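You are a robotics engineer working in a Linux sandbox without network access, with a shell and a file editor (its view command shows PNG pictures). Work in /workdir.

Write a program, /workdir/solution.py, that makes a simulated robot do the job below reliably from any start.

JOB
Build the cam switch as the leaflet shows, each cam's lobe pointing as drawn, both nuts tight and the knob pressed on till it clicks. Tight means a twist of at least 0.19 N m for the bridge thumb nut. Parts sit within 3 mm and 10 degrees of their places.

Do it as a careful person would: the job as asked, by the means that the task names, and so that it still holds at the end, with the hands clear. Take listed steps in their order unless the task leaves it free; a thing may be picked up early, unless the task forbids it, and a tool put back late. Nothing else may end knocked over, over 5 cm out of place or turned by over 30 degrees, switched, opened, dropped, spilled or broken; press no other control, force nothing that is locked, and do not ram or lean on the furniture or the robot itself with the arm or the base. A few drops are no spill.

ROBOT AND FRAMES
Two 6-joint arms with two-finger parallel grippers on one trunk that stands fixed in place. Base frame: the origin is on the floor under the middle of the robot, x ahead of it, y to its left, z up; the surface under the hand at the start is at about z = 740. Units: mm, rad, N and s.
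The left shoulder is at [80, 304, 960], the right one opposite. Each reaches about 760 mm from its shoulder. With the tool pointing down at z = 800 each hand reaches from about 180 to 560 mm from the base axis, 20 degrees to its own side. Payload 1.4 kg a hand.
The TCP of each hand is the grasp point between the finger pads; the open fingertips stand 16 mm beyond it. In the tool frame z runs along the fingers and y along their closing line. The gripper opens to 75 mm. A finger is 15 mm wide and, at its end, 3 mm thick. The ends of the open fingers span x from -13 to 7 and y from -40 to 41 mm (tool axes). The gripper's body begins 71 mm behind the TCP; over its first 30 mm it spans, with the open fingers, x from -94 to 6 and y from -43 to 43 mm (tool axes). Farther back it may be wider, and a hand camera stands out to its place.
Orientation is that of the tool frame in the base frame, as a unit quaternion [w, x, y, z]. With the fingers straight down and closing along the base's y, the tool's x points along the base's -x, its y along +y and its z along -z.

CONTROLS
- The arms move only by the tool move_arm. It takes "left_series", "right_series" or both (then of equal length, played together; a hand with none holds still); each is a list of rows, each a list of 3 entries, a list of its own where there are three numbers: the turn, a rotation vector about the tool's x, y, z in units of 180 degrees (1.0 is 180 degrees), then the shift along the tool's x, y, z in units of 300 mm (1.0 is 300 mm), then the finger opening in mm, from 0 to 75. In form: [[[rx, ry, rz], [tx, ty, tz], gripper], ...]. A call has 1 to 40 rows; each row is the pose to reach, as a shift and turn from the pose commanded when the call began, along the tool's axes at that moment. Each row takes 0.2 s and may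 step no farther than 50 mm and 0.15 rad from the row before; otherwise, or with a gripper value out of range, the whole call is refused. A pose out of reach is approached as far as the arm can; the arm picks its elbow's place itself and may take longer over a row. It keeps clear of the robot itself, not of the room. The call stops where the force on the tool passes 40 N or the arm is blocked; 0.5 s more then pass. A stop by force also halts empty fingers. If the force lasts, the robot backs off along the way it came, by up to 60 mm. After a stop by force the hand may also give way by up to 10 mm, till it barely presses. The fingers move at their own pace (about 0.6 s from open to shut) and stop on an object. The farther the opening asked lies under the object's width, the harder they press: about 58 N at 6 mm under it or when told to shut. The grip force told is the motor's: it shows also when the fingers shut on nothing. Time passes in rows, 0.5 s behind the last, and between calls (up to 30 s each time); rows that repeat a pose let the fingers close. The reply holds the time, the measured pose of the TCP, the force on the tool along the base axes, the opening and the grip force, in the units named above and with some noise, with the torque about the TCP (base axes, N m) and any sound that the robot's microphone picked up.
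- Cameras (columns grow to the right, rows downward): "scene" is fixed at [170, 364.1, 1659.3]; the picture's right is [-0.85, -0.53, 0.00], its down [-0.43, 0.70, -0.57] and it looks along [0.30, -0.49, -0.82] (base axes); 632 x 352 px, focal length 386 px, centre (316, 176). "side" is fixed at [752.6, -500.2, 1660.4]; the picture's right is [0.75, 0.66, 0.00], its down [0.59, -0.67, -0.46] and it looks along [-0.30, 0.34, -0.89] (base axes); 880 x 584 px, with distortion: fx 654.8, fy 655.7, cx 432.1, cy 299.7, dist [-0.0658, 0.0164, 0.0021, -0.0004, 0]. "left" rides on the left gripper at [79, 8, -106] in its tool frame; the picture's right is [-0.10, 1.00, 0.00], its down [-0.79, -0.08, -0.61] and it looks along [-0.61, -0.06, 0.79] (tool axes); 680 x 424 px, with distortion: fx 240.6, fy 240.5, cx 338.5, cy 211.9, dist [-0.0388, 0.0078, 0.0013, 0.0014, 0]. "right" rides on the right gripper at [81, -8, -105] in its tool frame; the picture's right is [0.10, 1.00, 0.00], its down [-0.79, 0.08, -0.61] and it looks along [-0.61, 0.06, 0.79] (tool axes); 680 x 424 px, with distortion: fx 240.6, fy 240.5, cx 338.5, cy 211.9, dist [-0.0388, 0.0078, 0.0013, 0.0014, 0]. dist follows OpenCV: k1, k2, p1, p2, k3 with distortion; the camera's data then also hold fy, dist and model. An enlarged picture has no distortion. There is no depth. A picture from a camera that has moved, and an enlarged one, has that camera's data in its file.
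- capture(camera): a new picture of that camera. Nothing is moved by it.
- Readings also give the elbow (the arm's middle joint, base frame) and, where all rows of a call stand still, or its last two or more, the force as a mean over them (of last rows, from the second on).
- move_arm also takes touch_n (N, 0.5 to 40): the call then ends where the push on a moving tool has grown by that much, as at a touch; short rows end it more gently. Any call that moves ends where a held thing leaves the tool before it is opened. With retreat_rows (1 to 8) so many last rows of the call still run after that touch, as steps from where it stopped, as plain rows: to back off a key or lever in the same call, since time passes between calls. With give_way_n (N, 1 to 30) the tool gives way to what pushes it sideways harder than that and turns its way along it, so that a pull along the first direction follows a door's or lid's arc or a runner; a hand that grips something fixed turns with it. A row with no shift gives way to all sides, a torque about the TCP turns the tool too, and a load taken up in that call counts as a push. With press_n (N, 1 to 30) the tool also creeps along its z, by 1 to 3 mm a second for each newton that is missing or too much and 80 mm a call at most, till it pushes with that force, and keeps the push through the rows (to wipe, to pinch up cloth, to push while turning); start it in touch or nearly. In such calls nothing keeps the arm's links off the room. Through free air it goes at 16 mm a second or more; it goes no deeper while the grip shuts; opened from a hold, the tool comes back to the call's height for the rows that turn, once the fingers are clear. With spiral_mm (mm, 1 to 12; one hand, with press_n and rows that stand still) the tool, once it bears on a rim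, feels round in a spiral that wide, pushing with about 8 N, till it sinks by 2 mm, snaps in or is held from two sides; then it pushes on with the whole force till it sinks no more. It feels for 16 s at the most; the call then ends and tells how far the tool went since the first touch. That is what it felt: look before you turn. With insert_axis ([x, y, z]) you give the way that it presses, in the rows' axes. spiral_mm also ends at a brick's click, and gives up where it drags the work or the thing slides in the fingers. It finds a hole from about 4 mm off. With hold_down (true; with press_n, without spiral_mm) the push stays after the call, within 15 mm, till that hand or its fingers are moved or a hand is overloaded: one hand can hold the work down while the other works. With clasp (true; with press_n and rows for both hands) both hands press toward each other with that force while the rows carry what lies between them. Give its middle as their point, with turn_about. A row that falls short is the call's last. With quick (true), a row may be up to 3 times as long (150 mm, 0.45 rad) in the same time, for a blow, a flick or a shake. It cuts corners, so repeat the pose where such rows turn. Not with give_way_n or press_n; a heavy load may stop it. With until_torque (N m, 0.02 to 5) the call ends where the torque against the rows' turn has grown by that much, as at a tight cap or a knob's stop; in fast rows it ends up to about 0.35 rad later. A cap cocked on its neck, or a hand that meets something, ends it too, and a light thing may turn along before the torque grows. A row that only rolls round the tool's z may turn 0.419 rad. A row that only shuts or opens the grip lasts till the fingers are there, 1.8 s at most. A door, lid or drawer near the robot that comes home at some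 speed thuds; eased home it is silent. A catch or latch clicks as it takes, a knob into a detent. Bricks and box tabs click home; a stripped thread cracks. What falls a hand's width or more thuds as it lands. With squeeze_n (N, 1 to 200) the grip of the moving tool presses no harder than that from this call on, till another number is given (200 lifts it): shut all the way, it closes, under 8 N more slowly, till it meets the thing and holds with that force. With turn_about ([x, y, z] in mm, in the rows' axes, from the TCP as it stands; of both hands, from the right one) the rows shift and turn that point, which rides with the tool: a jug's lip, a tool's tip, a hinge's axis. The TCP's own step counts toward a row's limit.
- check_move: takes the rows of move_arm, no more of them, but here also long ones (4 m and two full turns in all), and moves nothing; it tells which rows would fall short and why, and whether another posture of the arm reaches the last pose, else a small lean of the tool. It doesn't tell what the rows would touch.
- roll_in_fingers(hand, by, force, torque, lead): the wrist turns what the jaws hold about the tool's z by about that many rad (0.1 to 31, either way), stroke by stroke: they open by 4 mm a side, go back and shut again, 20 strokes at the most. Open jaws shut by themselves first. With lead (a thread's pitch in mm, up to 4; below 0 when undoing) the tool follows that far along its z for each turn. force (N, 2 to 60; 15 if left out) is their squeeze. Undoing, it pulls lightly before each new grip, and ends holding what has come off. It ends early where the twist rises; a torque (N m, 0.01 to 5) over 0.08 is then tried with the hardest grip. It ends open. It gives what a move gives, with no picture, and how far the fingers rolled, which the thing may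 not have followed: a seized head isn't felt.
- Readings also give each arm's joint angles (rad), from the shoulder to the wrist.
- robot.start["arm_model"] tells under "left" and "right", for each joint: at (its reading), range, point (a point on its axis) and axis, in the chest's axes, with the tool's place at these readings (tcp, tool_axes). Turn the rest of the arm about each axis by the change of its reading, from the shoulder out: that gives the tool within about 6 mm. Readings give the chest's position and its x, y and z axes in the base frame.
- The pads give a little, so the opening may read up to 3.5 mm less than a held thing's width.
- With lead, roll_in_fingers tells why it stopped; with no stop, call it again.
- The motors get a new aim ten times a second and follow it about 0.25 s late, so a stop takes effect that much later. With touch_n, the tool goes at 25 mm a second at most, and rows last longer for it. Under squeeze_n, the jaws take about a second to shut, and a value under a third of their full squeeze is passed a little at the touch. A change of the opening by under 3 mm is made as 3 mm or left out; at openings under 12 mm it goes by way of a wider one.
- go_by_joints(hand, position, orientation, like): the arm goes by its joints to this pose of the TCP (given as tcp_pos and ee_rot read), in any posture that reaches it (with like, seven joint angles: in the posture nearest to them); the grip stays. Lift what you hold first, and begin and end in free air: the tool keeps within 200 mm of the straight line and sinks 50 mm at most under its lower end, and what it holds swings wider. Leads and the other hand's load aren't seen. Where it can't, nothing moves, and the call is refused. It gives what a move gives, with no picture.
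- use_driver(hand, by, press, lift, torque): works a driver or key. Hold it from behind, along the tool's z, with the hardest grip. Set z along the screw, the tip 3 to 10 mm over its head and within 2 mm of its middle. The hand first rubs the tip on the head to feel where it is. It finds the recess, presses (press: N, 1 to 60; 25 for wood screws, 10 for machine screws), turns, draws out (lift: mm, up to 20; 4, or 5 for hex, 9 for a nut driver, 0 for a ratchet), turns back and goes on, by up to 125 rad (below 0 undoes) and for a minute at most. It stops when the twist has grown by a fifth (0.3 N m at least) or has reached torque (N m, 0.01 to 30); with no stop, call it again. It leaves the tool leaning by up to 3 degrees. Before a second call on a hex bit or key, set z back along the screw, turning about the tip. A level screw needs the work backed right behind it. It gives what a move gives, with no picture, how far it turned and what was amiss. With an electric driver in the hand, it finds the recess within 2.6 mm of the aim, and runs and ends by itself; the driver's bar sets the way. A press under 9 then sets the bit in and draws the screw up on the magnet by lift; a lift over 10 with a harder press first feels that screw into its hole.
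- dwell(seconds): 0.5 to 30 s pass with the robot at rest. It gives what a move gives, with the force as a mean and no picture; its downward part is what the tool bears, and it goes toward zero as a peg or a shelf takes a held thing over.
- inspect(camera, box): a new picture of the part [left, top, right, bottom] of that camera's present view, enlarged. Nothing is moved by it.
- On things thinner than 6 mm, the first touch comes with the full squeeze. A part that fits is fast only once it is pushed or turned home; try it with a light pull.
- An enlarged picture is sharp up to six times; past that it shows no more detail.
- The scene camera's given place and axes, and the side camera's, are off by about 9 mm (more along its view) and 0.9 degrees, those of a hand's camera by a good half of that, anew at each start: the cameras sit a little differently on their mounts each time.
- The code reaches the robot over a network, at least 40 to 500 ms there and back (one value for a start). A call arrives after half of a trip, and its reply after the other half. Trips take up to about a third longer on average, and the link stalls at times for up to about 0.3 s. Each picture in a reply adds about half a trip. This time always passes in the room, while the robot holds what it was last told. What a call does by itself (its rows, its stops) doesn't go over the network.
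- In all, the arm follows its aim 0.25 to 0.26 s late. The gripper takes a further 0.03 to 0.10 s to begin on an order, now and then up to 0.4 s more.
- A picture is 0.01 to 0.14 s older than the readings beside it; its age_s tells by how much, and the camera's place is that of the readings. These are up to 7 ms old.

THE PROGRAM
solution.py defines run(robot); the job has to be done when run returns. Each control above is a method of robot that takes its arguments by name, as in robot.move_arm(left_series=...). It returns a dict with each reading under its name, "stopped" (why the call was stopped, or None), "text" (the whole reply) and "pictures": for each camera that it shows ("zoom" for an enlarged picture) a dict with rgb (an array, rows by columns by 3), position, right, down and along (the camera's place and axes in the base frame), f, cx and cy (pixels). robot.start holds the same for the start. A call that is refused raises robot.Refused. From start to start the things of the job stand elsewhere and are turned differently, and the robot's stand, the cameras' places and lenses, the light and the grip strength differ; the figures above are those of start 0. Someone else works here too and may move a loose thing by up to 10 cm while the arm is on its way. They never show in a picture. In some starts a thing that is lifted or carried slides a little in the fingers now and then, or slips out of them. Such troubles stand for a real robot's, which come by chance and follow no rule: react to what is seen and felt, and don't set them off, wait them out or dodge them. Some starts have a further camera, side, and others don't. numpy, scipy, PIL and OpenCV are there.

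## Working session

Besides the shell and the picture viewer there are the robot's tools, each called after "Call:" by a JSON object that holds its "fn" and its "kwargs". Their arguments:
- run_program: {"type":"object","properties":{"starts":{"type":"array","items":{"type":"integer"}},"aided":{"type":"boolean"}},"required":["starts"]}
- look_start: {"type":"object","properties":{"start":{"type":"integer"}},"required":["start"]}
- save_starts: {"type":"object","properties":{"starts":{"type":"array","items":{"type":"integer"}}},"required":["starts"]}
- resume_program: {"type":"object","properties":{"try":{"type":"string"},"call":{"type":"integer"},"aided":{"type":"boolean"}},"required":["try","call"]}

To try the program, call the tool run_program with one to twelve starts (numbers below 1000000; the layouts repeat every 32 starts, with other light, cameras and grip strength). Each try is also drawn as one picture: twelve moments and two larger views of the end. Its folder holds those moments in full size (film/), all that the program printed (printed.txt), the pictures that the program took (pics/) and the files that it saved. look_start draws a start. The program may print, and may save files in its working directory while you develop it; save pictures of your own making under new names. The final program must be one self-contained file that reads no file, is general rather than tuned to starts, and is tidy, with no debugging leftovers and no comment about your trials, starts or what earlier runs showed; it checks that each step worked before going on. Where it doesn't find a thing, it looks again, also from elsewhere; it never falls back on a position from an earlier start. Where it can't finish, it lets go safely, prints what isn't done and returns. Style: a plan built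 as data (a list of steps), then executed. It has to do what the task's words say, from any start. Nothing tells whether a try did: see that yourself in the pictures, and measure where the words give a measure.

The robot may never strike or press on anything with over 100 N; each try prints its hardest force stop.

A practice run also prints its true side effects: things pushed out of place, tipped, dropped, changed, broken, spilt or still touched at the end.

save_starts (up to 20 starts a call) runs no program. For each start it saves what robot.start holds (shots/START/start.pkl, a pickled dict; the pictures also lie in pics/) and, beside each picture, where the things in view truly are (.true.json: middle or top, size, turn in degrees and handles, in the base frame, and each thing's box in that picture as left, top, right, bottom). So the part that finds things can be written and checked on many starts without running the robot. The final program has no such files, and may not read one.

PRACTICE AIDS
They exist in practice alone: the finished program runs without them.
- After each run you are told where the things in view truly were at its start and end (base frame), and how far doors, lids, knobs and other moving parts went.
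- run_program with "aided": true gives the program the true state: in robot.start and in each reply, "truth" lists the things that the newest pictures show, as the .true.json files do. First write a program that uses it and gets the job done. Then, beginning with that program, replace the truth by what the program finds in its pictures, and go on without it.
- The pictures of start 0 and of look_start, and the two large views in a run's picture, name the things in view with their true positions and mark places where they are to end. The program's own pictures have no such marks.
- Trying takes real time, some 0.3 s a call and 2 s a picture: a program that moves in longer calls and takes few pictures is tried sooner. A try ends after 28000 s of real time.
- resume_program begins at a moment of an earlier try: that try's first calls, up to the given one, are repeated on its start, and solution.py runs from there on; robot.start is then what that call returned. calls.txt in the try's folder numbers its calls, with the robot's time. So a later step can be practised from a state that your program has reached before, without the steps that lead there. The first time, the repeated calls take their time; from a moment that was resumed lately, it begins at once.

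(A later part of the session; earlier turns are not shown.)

```bash
cd /workdir; ls; wc -l src/*.py; cat src/10_geom.py src/20_vision.py
```

```text
dev
pics
runs
shots
solution.py
src
start0
v
  117 src/10_geom.py
  251 src/20_vision.py
  140 src/25_shapes.py
  101 src/27_kinds.py
   61 src/30_chain.py
  248 src/40_hand.py
  106 src/50_calib.py
  121 src/60_find.py
  185 src/70_grips.py
  389 src/80_build.py
   39 src/90_plan.py
 1758 total
"""Builds the cam switch with the two hand cameras as its only eyes.

Parts are found by fitting their edges, taken with a grip that also suits their seat (by way of
a rest on the table where no such grip is in reach), measured in the hand and steered onto their
posts by sight. Lengths are in mm; poses are 4 x 4 matrices; angles are in rad unless a name or
a helper (rx, ry, rz) says degrees.
"""
from dataclasses import dataclass
from functools import cache, cached_property
from itertools import combinations, product

import cv2
import numpy as np
from scipy import ndimage
from scipy.optimize import least_squares
from scipy.spatial import ConvexHull
from scipy.spatial.transform import Rotation

TABLE = 740.0
UP = np.array([0.0, 0.0, 1.0])
norm = np.linalg.norm


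class Trouble(Exception):
    """Something did not go as planned; the step may be tried again."""


# ---------------------------------------------------------------- poses

def turn(vector):
    return cv2.Rodrigues(np.asarray(vector, float))[0]


def turn_of(R):
    return Rotation.from_matrix(R[:3, :3]).as_rotvec()


def spin(axis, angle):
    """Turns about the x, y or z axis (0, 1, 2), one for each angle."""
    R = np.zeros(np.shape(angle) + (3, 3))
    i, j = (axis + 1) % 3, (axis + 2) % 3
    R[..., axis, axis] = 1
    R[..., i, i] = R[..., j, j] = np.cos(angle)
    R[..., j, i] = np.sin(angle)
    R[..., i, j] = -np.sin(angle)
    return R


def rx(degrees):
    return spin(0, np.radians(degrees))


def ry(degrees):
    return spin(1, np.radians(degrees))


def rz(degrees):
    return spin(2, np.radians(degrees))


def pose(p=(0, 0, 0), R=np.eye(3)):
    T = np.zeros(np.broadcast_shapes(np.shape(p)[:-1], np.shape(R)[:-2]) + (4, 4))
    T[..., :3, :3], T[..., :3, 3], T[..., 3, 3] = R, p, 1
    return T


def inv(T):
    return np.linalg.inv(T)


def at(T, points):
    return np.asarray(points, float) @ T[:3, :3].T + T[:3, 3]


def shifted(T, by):
    return pose(T[..., :3, 3] + by, T[..., :3, :3])


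def about(point, R):
    """The motion that turns by R about a point."""
    return pose(point - R @ point, R)


def blend(A, B, share):
    return pose(A[:3, 3] + share * (B[:3, 3] - A[:3, 3]), A[:3, :3] @ turn(share * turn_of(inv(A) @ B)))


def unit(v):
    return v / max(norm(v), 1e-9)


def degrees_of(T):
    return np.degrees(norm(turn_of(T)))


def degrees_between(a, b):
    return np.degrees(np.arccos(np.clip(unit(a) @ unit(b), -1, 1)))


def lean(tools):
    """Degrees by which the fingers are off straight down."""
    return np.degrees(np.arccos(np.clip(-tools[..., 2, 2], -1, 1)))


def heading(v):
    return np.degrees(np.arctan2(v[1], v[0]))


def wrapped(degrees):
    return (degrees + 180) % 360 - 180


def pointing(yaw, tilt):
    """Tool axes with a level closing line; the fingers point down and by tilt toward yaw."""
    return rz(yaw) @ ry(180 - tilt)


# ---------------------------------------------------------------- seeing

GOOD_FIT = 0.5
DIRECTIONS = 8  # edge directions told apart in the coarse search


def ring(radius, count, centre=(0, 0), start=0):
    angle = np.radians(start + np.arange(count) * 360 / count)
    return centre + radius * np.c_[np.cos(angle), np.sin(angle)]


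def rect(length, width, centre=(0, 0)):
    return np.array([[-1, -1], [1, -1], [1, 1], [-1, 1]]) * [length / 2, width / 2] + centre


def level(outline, z):
    return np.c_[outline, np.full(len(outline), z)]


class Shape:
    """Weighted edge points to look for, and convex solids that hide things or stand in the way."""

    def __init__(self):
        self.edge = np.zeros((0, 7))  # place, direction, weight
        self.cones = []
        self.planes = np.zeros((0, 4))
        self.first = []
        self.pieces = []
        self.corners = np.zeros((0, 3))

    def line(self, a, b, weight, count):
        if weight:
            self.edge = np.vstack([self.edge, self.dots(a, b, weight, count)])

    @staticmethod
    def dots(a, b, weight, count):
        a, b = np.array(a, float), np.array(b, float)
        share = 0.05 + 0.9 * (np.arange(count) + 0.5) / count
        return np.c_[a + np.outer(share, b - a), np.tile([*unit(b - a), weight], (count, 1))]

    def circle(self, centre, z, radius, weight, count, span=(0, 360)):
        angle = np.radians(span[0] + (np.arange(count) + 0.5) / count * (span[1] - span[0]))
        c, s = np.cos(angle), np.sin(angle)
        self.edge = np.vstack([self.edge, np.c_[level(centre + radius * np.c_[c, s], z), -s, c, 0 * s, weight + 0 * s]])

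    def outline(self, corners, weight, count):
        for a, b in zip(corners, np.roll(corners, 1, 0)):
            self.line(a, b, weight, count)

    def solid(self, *corners):
        corners = np.vstack(corners)
        self.first.append(len(self.planes))
        self.planes = np.vstack([self.planes, np.unique(ConvexHull(corners).equations.round(4), axis=0)])
        self.pieces.append(corners)
        self.corners = np.vstack(self.pieces)

    def prism(self, foot, top, weights, counts):
        """Weights are for the top, side and foot edges; counts for the level and the side edges."""
        self.solid(foot, top)
        self.outline(top, weights[0], counts[0])
        self.outline(foot, weights[2], counts[0])
        for a, b in zip(foot, top):
            self.line(a, b, weights[1], counts[1])

    def cone(self, centre, z0, r0, z1, r1, weight=0, count=0):
        self.solid(level(ring(r0, 16, centre), z0), level(ring(r1, 16, centre), z1))
        if weight:
            self.cones.append((np.array(centre), z0, r0, z1, r1, weight, count))

    def add(self, other, T, weight):
        """Takes in an upright shape at pose T, its edges weighted anew."""
        for corners in other.pieces:
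            self.solid(at(T, corners))
        place, way, weights = np.split(other.edge, [3, 6], 1)
        self.edge = np.vstack([self.edge, np.c_[at(T, place), way @ T[:3, :3].T, weight * weights]])

    def edges(self, eye):
        """The fixed edges and the outlines of the round faces as seen from the eye."""
        edges = [self.edge]
        for centre, z0, r0, z1, r1, weight, count in self.cones:
            toward = eye[:2] - centre
            cosine = (r0 + (r1 - r0) * (eye[2] - z0) / (z1 - z0)) / max(norm(toward), 1e-6)
            for side in (-1, 1) if abs(cosine) < 1 else ():
                angle = np.arctan2(toward[1], toward[0]) + side * np.arccos(cosine)
                out = np.array([np.cos(angle), np.sin(angle)])
                edges.append(self.dots([*centre + r0 * out, z0], [*centre + r1 * out, z1], weight, count))
        return np.vstack(edges)

    def crossings(self, starts, ways, margin):
        """Where lines enter and leave each solid, grown by a margin."""
        rate = np.atleast_2d(ways) @ self.planes[:, :3].T
        rate[np.abs(rate) < 1e-9] = 1e-9
        cross = (margin - starts @ self.planes[:, :3].T - self.planes[:, 3]) / rate
        return (np.maximum.reduceat(np.where(rate < 0, cross, -np.inf), self.first, axis=1),
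                np.minimum.reduceat(np.where(rate > 0, cross, np.inf), self.first, axis=1))

    def hides(self, eye, points, margin):
        enter, leave = self.crossings(eye, points - eye, margin)
        return ((enter < leave) & (enter < 1) & (leave > 0)).any(1)

    def samples(self, shares, cell):
        """Points on the solids, at most one in a cell of that size, the highest first."""
        points = np.array([a + share * (b - a) for corners in self.pieces for a, b in combinations(corners, 2)
                           for share in np.linspace(0, 1, shares)])
        points = np.vstack([self.corners, points])
        points = points[np.argsort(-points[:, 2], kind="stable")]
        return points[np.unique(np.floor(points / cell), axis=0, return_index=True)[1]]


class View:
    """An undistorted picture and the pose of the camera that took it."""

    def __init__(self, picture, camera):
        self.camera, self.f = camera, picture["f"]
        self.centre = np.array([picture["cx"], picture["cy"]]) - 0.5
        self.rgb = picture["rgb"]
        self.image = cv2.GaussianBlur(self.rgb.astype(np.float32), (0, 0), 0.8)
        self.size = np.array(self.rgb.shape[1::-1])

    def project(self, local):
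        return local[..., :2] / np.maximum(local[..., 2:], 1e-3) * self.f + self.centre

    def pixel(self, points):
        return self.project(at(inv(self.camera), points))

    def ray(self, pixel):
        return unit(self.camera[:3, :3] @ [*(pixel - self.centre) / self.f, 1])

    def inside(self, pixels, border=3):
        return ((pixels > border) & (pixels < self.size - 1 - border)).all(-1)

    def visible(self, shape, T, screens=()):
        """Edge points in sight, their weights, pixels and normals. Screens are (shape, pose) pairs."""
        M = inv(self.camera) @ T
        eye = inv(M)[:3, 3]
        edge = shape.edges(eye)
        local = at(M, edge[:, :3])
        edge = edge[(local[:, 2] > 20) & self.inside(self.project(local))]
        if shape.first:
            edge = edge[~shape.hides(eye, edge[:, :3], -0.15)]
        for screen, S in screens:
            edge = edge[~screen.hides(at(inv(S), self.camera[:3, 3]), at(inv(S) @ T, edge[:, :3]), 0.7)]
        local = at(M, edge[:, :3])
        pixels = self.project(local)
        along = self.project(local + 0.1 * edge[:, 3:6] @ M[:3, :3].T) - pixels
        length = norm(along, axis=1)
        keep = length > 0.012 * self.f / local[:, 2]
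        normals = along[keep, ::-1] / length[keep, None] * [-1, 1]
        return edge[keep, :3], edge[keep, 6], pixels[keep], normals

    def edges_near(self, pixels, normals, reach):
        """The three strongest edges along each normal: their offsets and how sure they are."""
        steps = np.arange(-reach - 2, reach + 3)
        profile = 0
        for aside in (-1.5, 0, 1.5):
            grid = (pixels + aside * normals[:, ::-1] * [1, -1])[:, None] + steps[:, None] * normals[:, None]
            profile = profile + cv2.remap(self.image, grid.astype(np.float32), None, cv2.INTER_LINEAR,
                                          borderMode=cv2.BORDER_REPLICATE) / 3
        slope = np.sqrt(((profile[:, 2:] - profile[:, :-2]) ** 2).mean(2)) / 2
        a, b, c = slope[:, :-2], slope[:, 1:-1], slope[:, 2:]
        strength = np.where((b > a) & (b >= c), b, 0)
        offset = steps[2:-2] + 0.5 * (a - c) / np.minimum(a - 2 * b + c, -1e-6) * (strength > 0)
        best = np.argsort(-strength, axis=1)[:, :3]
        strength = np.take_along_axis(strength, best, 1)
        sure = strength ** 2 / (strength ** 2 + 1.5 ** 2) * np.sqrt(strength / (strength[:, :1] + 1e-6))
        return np.take_along_axis(offset, best, 1), sure

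    def edge_maps(self, shrink):
        """For each direction, how much more edge there is at a pixel than round it."""
        image = 16 * np.sqrt(cv2.resize(self.image, None, fx=1 / shrink, fy=1 / shrink, interpolation=cv2.INTER_AREA) + 4)
        gx, gy = cv2.Sobel(image, -1, 1, 0) / 8, cv2.Sobel(image, -1, 0, 1) / 8
        a, b = (gx * gx - gy * gy).mean(2), 2 * (gx * gy).mean(2)
        strength, angle = np.hypot(a, b), np.arctan2(b, a)
        maps = []
        for k in range(DIRECTIONS):
            edge = strength / (strength + 1.5 ** 2) * np.maximum(np.cos(angle - 2 * np.pi * k / DIRECTIONS), 0) ** 2
            edge = (edge + cv2.dilate(edge, np.ones((3, 3), np.uint8))) / 2
            maps.append(edge - 0.6 * cv2.blur(edge, (13, 13)))
        return np.array(maps, np.float32)


def score_of(found):
    return found[1]


def search(shape, guesses, view, radius, shrink=2, screens=()):
    """Slides each guessed pose over the picture by up to radius pixels; gives them back best first."""
    r = int(radius / shrink)
    maps = np.pad(view.edge_maps(shrink), ((0, 0), (r + 1, r + 1), (r + 1, r + 1)))
    found = []
    for T in guesses:
        _, weights, pixels, normals = view.visible(shape, T, screens)
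        if len(weights) < 12:
            continue
        bins = np.round(np.arctan2(normals[:, 1], normals[:, 0]) / np.pi * DIRECTIONS).astype(int) % DIRECTIONS
        votes = np.zeros((2 * r + 1, 2 * r + 1), np.float32)
        for k, (x, y), weight in zip(bins, ((pixels + 0.5) / shrink).astype(int) + 1, weights.astype(np.float32)):
            votes += weight * maps[k, y:y + 2 * r + 1, x:x + 2 * r + 1]
        y, x = np.unravel_index(votes.argmax(), votes.shape)
        was, now = view.ray(pixels.mean(0)), view.ray(pixels.mean(0) + np.array([x - r, y - r]) * shrink)
        found.append((votes[y, x] / (weights.sum() + 10), about(view.camera[:3, 3], turn(np.cross(was, now))) @ T))
    return [T for _, T in sorted(found, key=lambda item: -item[0])]


def best_of(shape, guesses, view, radius, shrink, screens, count):
    fits = [fit([(shape, view)], T, (12, 6, 3, 3), screens) for T in search(shape, guesses, view, radius, shrink, screens)[:count]]
    return max(fits, key=score_of, default=(guesses[0], 0))


def track(shape, views, T, radius, screens, turns=(np.eye(3),)):
    """Finds a thing again within so many mm of a pose, or of that pose turned about its origin."""
    pixels = radius * views[0].f / norm(T[:3, 3] - views[0].camera[:3, 3])
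    guesses = search(shape, [T @ pose(R=R) for R in turns], views[0], pixels, 3, screens)[:3]
    fits = [fit([(shape, view) for view in views], guess, (12, 6, 3, 3), screens) for guess in [T, *guesses]]
    return max(fits, key=score_of)


def fit(sights, T, reaches=(12, 6, 3), screens=(), spread=None):
    """Pulls a pose onto the edges in (shape, view) pairs. Gives the pose and the share of edges met.

    With spread (mm and degrees along and about the shape's axes) the first guess counts as a measurement."""
    guess, score = T, 0
    trust = np.zeros(6) if spread is None else 1 / (np.array(spread) * np.r_[1, 1, 1, np.radians([1, 1, 1])]) ** 2
    for reach in reaches:
        matches = []
        for shape, view in sights:
            points, weights, pixels, normals = view.visible(shape, T, screens)
            if len(points) > 2:
                offsets, sure = view.edges_near(pixels, normals, reach)
                matches.append((view, points, weights, normals, (pixels * normals).sum(1)[:, None] + offsets, sure))
        if not matches:
            return T, 0
        for sigma in np.maximum(reach * np.array([0.6, 0.4, 0.28, 0.2, 0.2]), 0.6):
            back = inv(T) @ guess
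            H, g, met, total = np.diag(trust), trust * np.r_[back[:3, 3], turn_of(back)], 0, 5
            for view, points, weights, normals, targets, sure in matches:
                M = inv(view.camera) @ T
                local = at(M, points)
                miss = targets - (view.project(local) * normals).sum(1)[:, None]
                pull = sure / (1 + (miss / sigma) ** 2) ** 2
                pick = np.arange(len(miss)), pull.argmax(1)
                slide = np.c_[normals, -(normals * local[:, :2]).sum(1) / local[:, 2]] * view.f / local[:, 2:] @ M[:3, :3]
                J = np.c_[slide, np.cross(points, slide)]
                w = pull[pick] * weights / sigma ** 2
                H, g = H + J.T @ (J * w[:, None]), g + J.T @ (w * miss[pick])
                met, total = met + weights @ (sure[pick] * np.exp(-miss[pick] ** 2 / 2)), total + weights.sum()
            step = np.linalg.solve(H + np.diag([0.02] * 3 + [30] * 3), g)
            T, score = T @ pose(step[:3], turn(step[3:])), met / total
    return T, score
```

```bash
cd /workdir; cat src/25_shapes.py src/27_kinds.py
```

```text
# ---------------------------------------------------------------- shapes
# The base's frame lies in the middle of the plate's underside, x toward the shaft. Each part's
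# frame lies in its underside too, z up when it is seated.

BASE_HEIGHT = TABLE + 3.5  # it stands on feet
PLATE_TOP = 11.85
STUDS = [(-56, 0), (56, 0)]
SHAFT = (13, 0)
PIN_CENTRE = (-17, 0)
PIN_OFFSETS = np.array([(-5.15, -11.1), (5.15, 11.1)])
PIN_TIP, SHOULDER, SHAFT_TIP, STUD_TIP = 73.5, 75, 94, 95
AXIS = (0, 0)


def base_shape():
    shape = Shape()
    plate = rect(142.9, 82.9)
    shape.prism(level(plate, 0), level(plate, PLATE_TOP), (0.3, 0.1, 0.1), (20, 2))
    for screw in rect(124, 64):
        shape.circle(screw, 12.55, 4, 1.5, 16)
        shape.circle(screw, 12.55, 1.9, 0.7, 10)
    for stud in STUDS:
        hexagon = ring(6.03, 6, stud, 30)
        shape.prism(level(hexagon, PLATE_TOP), level(hexagon, SHOULDER), (1, 0.6, 0.3), (2, 12))
        shape.cone(stud, SHOULDER, 2.9, STUD_TIP - 1.2, 2.9, 0.7, 6)
        shape.cone(stud, STUD_TIP - 1.2, 2.9, STUD_TIP, 2)
        shape.circle(stud, STUD_TIP, 2, 1, 12)
        shape.circle(stud, SHOULDER, 2.9, 0.3, 8)
    square = rect(10.03, 10.03, SHAFT)
    shape.prism(level(square, PLATE_TOP), level(square, 71), (1, 0.6, 0.3), (3, 12))
    shape.prism(level(square, 71), level(rect(5.9, 5.9, SHAFT), 74.9), (0.5, 1, 0), (2, 2))
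    shape.cone(SHAFT, 74.9, 2.98, SHAFT_TIP - 1.5, 2.98, 1, 6)
    shape.cone(SHAFT, SHAFT_TIP - 1.5, 2.98, SHAFT_TIP, 2)
    shape.circle(SHAFT, SHAFT_TIP, 2, 1, 12)
    for pin in PIN_CENTRE + PIN_OFFSETS:
        shape.cone(pin, PLATE_TOP, 1.35, PIN_TIP - 1.3, 1.35, 1, 14)
        shape.cone(pin, PIN_TIP - 1.3, 1.35, PIN_TIP, 0.45, 0.5, 1)
        shape.circle(pin, PIN_TIP, 0.45, 0.4, 6)
        shape.circle(pin, PLATE_TOP, 1.35, 0.3, 6)
    shape.outline([(x, -42.1, 6.2 + z) for x, z in rect(68.8, 6.2)], 0.6, 6)  # the label
    return shape


def barrier_shape():
    shape = Shape()
    shape.prism(level(rect(20, 34), 0), level(rect(20, 34), 5), (1, 0.5, 0.7), (10, 2))
    for hole, z in product(PIN_OFFSETS, (0, 5)):
        shape.circle(hole, z, 1.86, 1, 12)
    return shape


def switch_shape():
    shape = Shape()
    shape.prism(level(rect(15.8, 27.7), 0), level(rect(15.8, 27.7), 10.15), (1, 1, 0.7), (10, 4))
    for hole, z in product(PIN_OFFSETS, (0, 10.15)):
        shape.circle(hole, z, 1.88, 0.7, 12)
    for y in (-9, 0, 9):  # terminals
        for aside, z in ((0.3, 7.4), (-0.3, 7.4), (0, 2.1)):
            shape.line((-8.3, y + aside, z), (-15, y + aside, z), 0.7, 4)
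        shape.line((-15, y, 2.1), (-15, y, 7.4), 0.7, 2)
    for z in (4.1, 7.25):  # lever
        shape.line((8.65, -12, z), (11.54, 12, z), 0.5, 10)
    shape.line((11.54, 12, 4.1), (11.54, 12, 7.25), 0.5, 2)
    return shape


def cam_shape():
    shape = Shape()
    shape.cone(AXIS, 0, 15, 12.1, 15, 1, 5)
    shape.cone(AXIS, 12.1, 10.05, 14.93, 10.05, 0.5, 1)
    shape.circle(AXIS, 0, 15.01, 0.8, 32, (35, 325))
    shape.circle(AXIS, 12.1, 14.8, 1, 32, (35, 325))
    shape.circle(AXIS, 12.1, 10.05, 0.3, 16)
    shape.circle(AXIS, 14.93, 10.05, 0.7, 24)
    lobe = [(12.7, -8.35), (20.11, -4.62), (22.19, -2.07), (22.19, 2.07), (20.11, 4.62), (12.7, 8.35)]
    foot, top = level(lobe, 0), level(lobe, 12.1)
    shape.solid(foot, top)
    for k, count in enumerate((5, 2, 2, 2, 5)):
        shape.line(foot[k], foot[k + 1], 1, count)
        shape.line(top[k], top[k + 1], 1.3, count)
        shape.line(foot[k], top[k], 0.3 * (k > 0), 3)
    for z in (0, 14.93):
        shape.outline(level(rect(10.71, 10.71), z), 1.3, 6)
    return shape


def bridge_shape():
    shape = Shape()
    shape.prism(level(rect(135.7, 29.7), 0), level(rect(135.7, 29.7), 7.7), (1, 0.5, 0.6), (18, 2))
    for hole, z in product(STUDS + [SHAFT], (0, 7.7)):
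        shape.circle(hole, z, 3.6, 1.2, 12)
    return shape


def nut_shape():
    shape = Shape()
    shape.cone(AXIS, 0, 7.6, 5.4, 7.6, 1, 3)
    shape.cone(AXIS, 5.4, 12.55, 14.2, 12.55, 1, 5)
    shape.cone(AXIS, 14.2, 12.55, 14.83, 11.92)
    for z, radius, weight, count in ((0, 7.61, 1, 20), (5.4, 7.61, 0.3, 16), (5.4, 12.55, 1, 32), (14.2, 12.56, 0.6, 32),
                                     (14.83, 11.92, 0.8, 32), (0, 3.84, 1, 12), (14.83, 3.84, 1, 12)):
        shape.circle(AXIS, z, radius, weight, count)
    return shape


def knob_shape():
    shape = Shape()
    shape.cone(AXIS, 0, 11.55, 0.7, 12.05)
    shape.cone(AXIS, 0.7, 12.25, 12.45, 12.25, 1, 8)
    shape.cone(AXIS, 12.45, 12.05, 16, 11, 1, 2)
    for z, radius, weight, count in ((0, 11.55, 1, 32), (0.7, 12.15, 0.5, 32), (12.45, 12.15, 0.7, 32), (16, 11, 1, 32),
                                     (0, 3.3, 1, 12)):
        shape.circle(AXIS, z, radius, weight, count)
    return shape


@cache
def gripper_shape(opening, with_camera=False):
    """Fingers and body in the tool frame; the edges are those that the hand's camera sees."""
    shape = Shape()
    sections = [(16, -5, 3), (-11.4, -31.5, 7.1), (-36, -55, 17), (-52, -94, 23), (-71, -94, 30)]  # z, back, thickness
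    for side in (-1, 1):
        def on(x, depth, z):
            return x, side * (opening / 2 + depth), z
        for pair in zip(sections, sections[1:]):
            shape.solid([on(x, depth, z) for z, back, thick in pair for x in (back, 7) for depth in (0, thick)])
        shape.line(on(7, 3.04, 13.5), on(7, 7.08, -9.44), 1, 12)
        shape.line(on(7, 7.08, -11.44), on(7.42, 16.58, -35), 1, 12)
        shape.line(on(6.4, 0.5, 15.4), on(6.4, 2, 15.4), 2, 3)
        shape.line(on(3, 0.1, 14.56), on(-0.95, 0.1, 14.56), opening > 45, 6)
        shape.line(on(-4.95, 0.1, 14), on(-22, 0.1, -5), opening > 45, 12)
    shape.solid(level(rect(100, 86, (-44, 0)), -71), level(rect(100, 86, (-44, 0)), -170))
    if with_camera:
        shape.solid([(x, y, z) for x, z in ((6, -106), (72, -98), (98, -114), (90, -136), (6, -136)) for y in (-22, 22)])
    return shape


BASE = base_shape()


# ---------------------------------------------------------------- the kinds of parts

PAD = np.array([1.5, 0, 10.5])  # the middle of the pads' ends in the tool frame
ROLLS = np.arange(0, 360, 6)
ALONG_X, ALONG_Y, ALONG_Z = rz(90), rz(0), rx(90)  # frames whose y is a closing line
ROUND = rz(np.arange(0, 360, 15))


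@dataclass(frozen=True, eq=False)
class Kind:
    name: str
    shape: Shape
    tone: tuple  # brightness, red against blue and green against both, as logarithms relative to the table's
    tolerance: tuple
    area: float  # as seen from above
    jaws: list  # (middle, closing line, width, half the height of the gripped faces, cost)
    spins: np.ndarray  # poses in its own frame that look and serve alike
    faces: list  # (turn, degrees by which it may be off and still drop onto that face)

    @cached_property
    def middle(self):
        return (self.shape.corners.min(0) + self.shape.corners.max(0)) / 2

    @property
    def round(self):
        return len(self.spins) > 2

    @cached_property
    def radius(self):
        return norm(self.shape.corners - self.middle, axis=1).max()

    @property
    def reach(self):
        """How far out the holes lie that its heading has to bring over their posts."""
        return 0 if self.round else 0.6 * self.radius

    @cached_property
    def grips(self):
        """Tool poses in the part's frame, by jaw, side and roll."""
        return np.array([pose(middle) @ pose(R=line @ side @ ry(ROLLS)) @ pose(-PAD)
                         for middle, line, *_ in self.jaws for side in rz([0, 180])])

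    @cached_property
    def jaw_data(self):
        """Width, half height and cost, in step with the grips."""
        return np.repeat([jaw[2:] for jaw in self.jaws], 2, axis=0).T[..., None]

    def like(self, T, other):
        """The pose T; that of a round part is spun to match the other."""
        M = inv(T) @ other
        return T @ pose(R=spin(2, np.arctan2(M[1, 0] - M[0, 1], M[0, 0] + M[1, 1]))) if self.round else T

    def facing(self, view, T):
        """How squarely it shows its flat side, from 0 to 1."""
        return 1 if self.round else abs(unit(T[:3, 3] - view.camera[:3, 3]) @ T[:3, 2])

    def fit(self, view, guess, *details):
        """Fits it to a picture. Seen edge on, it has few edges and these fit anywhere, so they count less."""
        T, score = fit([(self.shape, view)], guess, *details)
        return T, score * min(1, 0.55 + 1.5 * self.facing(view, T))

    def lowest(self, T):
        return at(T, self.shape.corners)[:, 2].min()

    def foot(self, T):
        return np.r_[at(T, self.middle)[:2], self.lowest(T)]

    def lying(self, place, R):
        """The pose in which it is turned by R and stands on a place."""
        T = pose(place - R @ self.middle, R)
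        return shifted(T, UP * (place[2] - self.lowest(T)))


def cam_kind(colour, tone, tolerance=(0.25, 0.3, 0.12)):
    jaws = [((3.6, 0, 6), ALONG_X, 37.2, 6, 0)] + [((0, 0, 6), rz(skew), 30, 6, abs(skew) / 200) for skew in (0, -25, 25)]
    return Kind(f"{colour} cam", cam_shape(), tone, tolerance, 900, jaws, pose(R=rz([0])), [(rx(0), 24), (rx(180), 12)])


DARK = (-0.65, 0.04, -0.03), (0.22, 0.12, 0.06)
TIPPED = [(rx(0), 24), (ry(90), 12), (ry(-90), 12), (rx(180), 24)]
BARRIER = Kind("barrier", barrier_shape(), (0.1, 0.8, -0.12), (0.25, 0.25, 0.08), 720,
               [((0, 0, 2.5), ALONG_Y, 34, 2.5, 0), ((0, 0, 2.5), ALONG_X, 20, 2.5, 0.1)], pose(R=rz([0, 180])),
               [(rx(0), 24), (rx(180), 24)])
SWITCH = Kind("switch", switch_shape(), *DARK, 600,
              [((0, 0, 5), ALONG_Y, 27.7, 5, 0), ((-2.5, 0, 5), ALONG_X, 25, 3, 4)] + [((0, 0, 5), rz(skew), 32, 5, 2.5) for skew in (-25, 25)], pose(R=rz([0])),
              [(rx(0), 24), (rx(180), 24)])
RED_CAM = cam_kind("red", (-0.23, 1.0, -0.48))
YELLOW_CAM = cam_kind("yellow", (0, 1.32, 0.44))
BLUE_CAM = cam_kind("blue", (-0.21, -0.94, -0.12))
WHITE_CAM = cam_kind("white", (0.52, 0.09, -0.01), (0.08, 0.06, 0.04))
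BRIDGE = Kind("bridge", bridge_shape(), (0.42, 0.04, -0.04), (0.13, 0.035, 0.04), 4000,
              [((x, 0, 3.85), ALONG_Y, 29.7, 3.85, cost) for x, cost in ((-12, 0), (-33, 0.6), (33, 0.6))]
              + [((0, 0, 3.85), rz(skew), 44, 3.85, 2.5) for skew in (-32, 32)],
              pose([(0, 0, 0), (0, 0, 7.7)], rx([0, 180])), [(rx(0), 12)])
NUT = Kind("thumb nut", nut_shape(), (0.05, 1.1, 0.3), (0.35, 0.35, 0.12), 560,
           [((0, 0, 10), ALONG_Y, 25, 4, 0), ((0, 0, 7.4), ALONG_Z, 14.8, 5, 0.5)], pose(R=ROUND),
           TIPPED + [(ry(47), 0), (ry(-47), 0)])
KNOB = Kind("knob", knob_shape(), *DARK, 600,
            [((0, 0, 9), ALONG_Y, 24.4, 3.5, 0), ((0, 0, 8), ALONG_Z, 16, 7, 0.5)], pose(R=ROUND), TIPPED)
```

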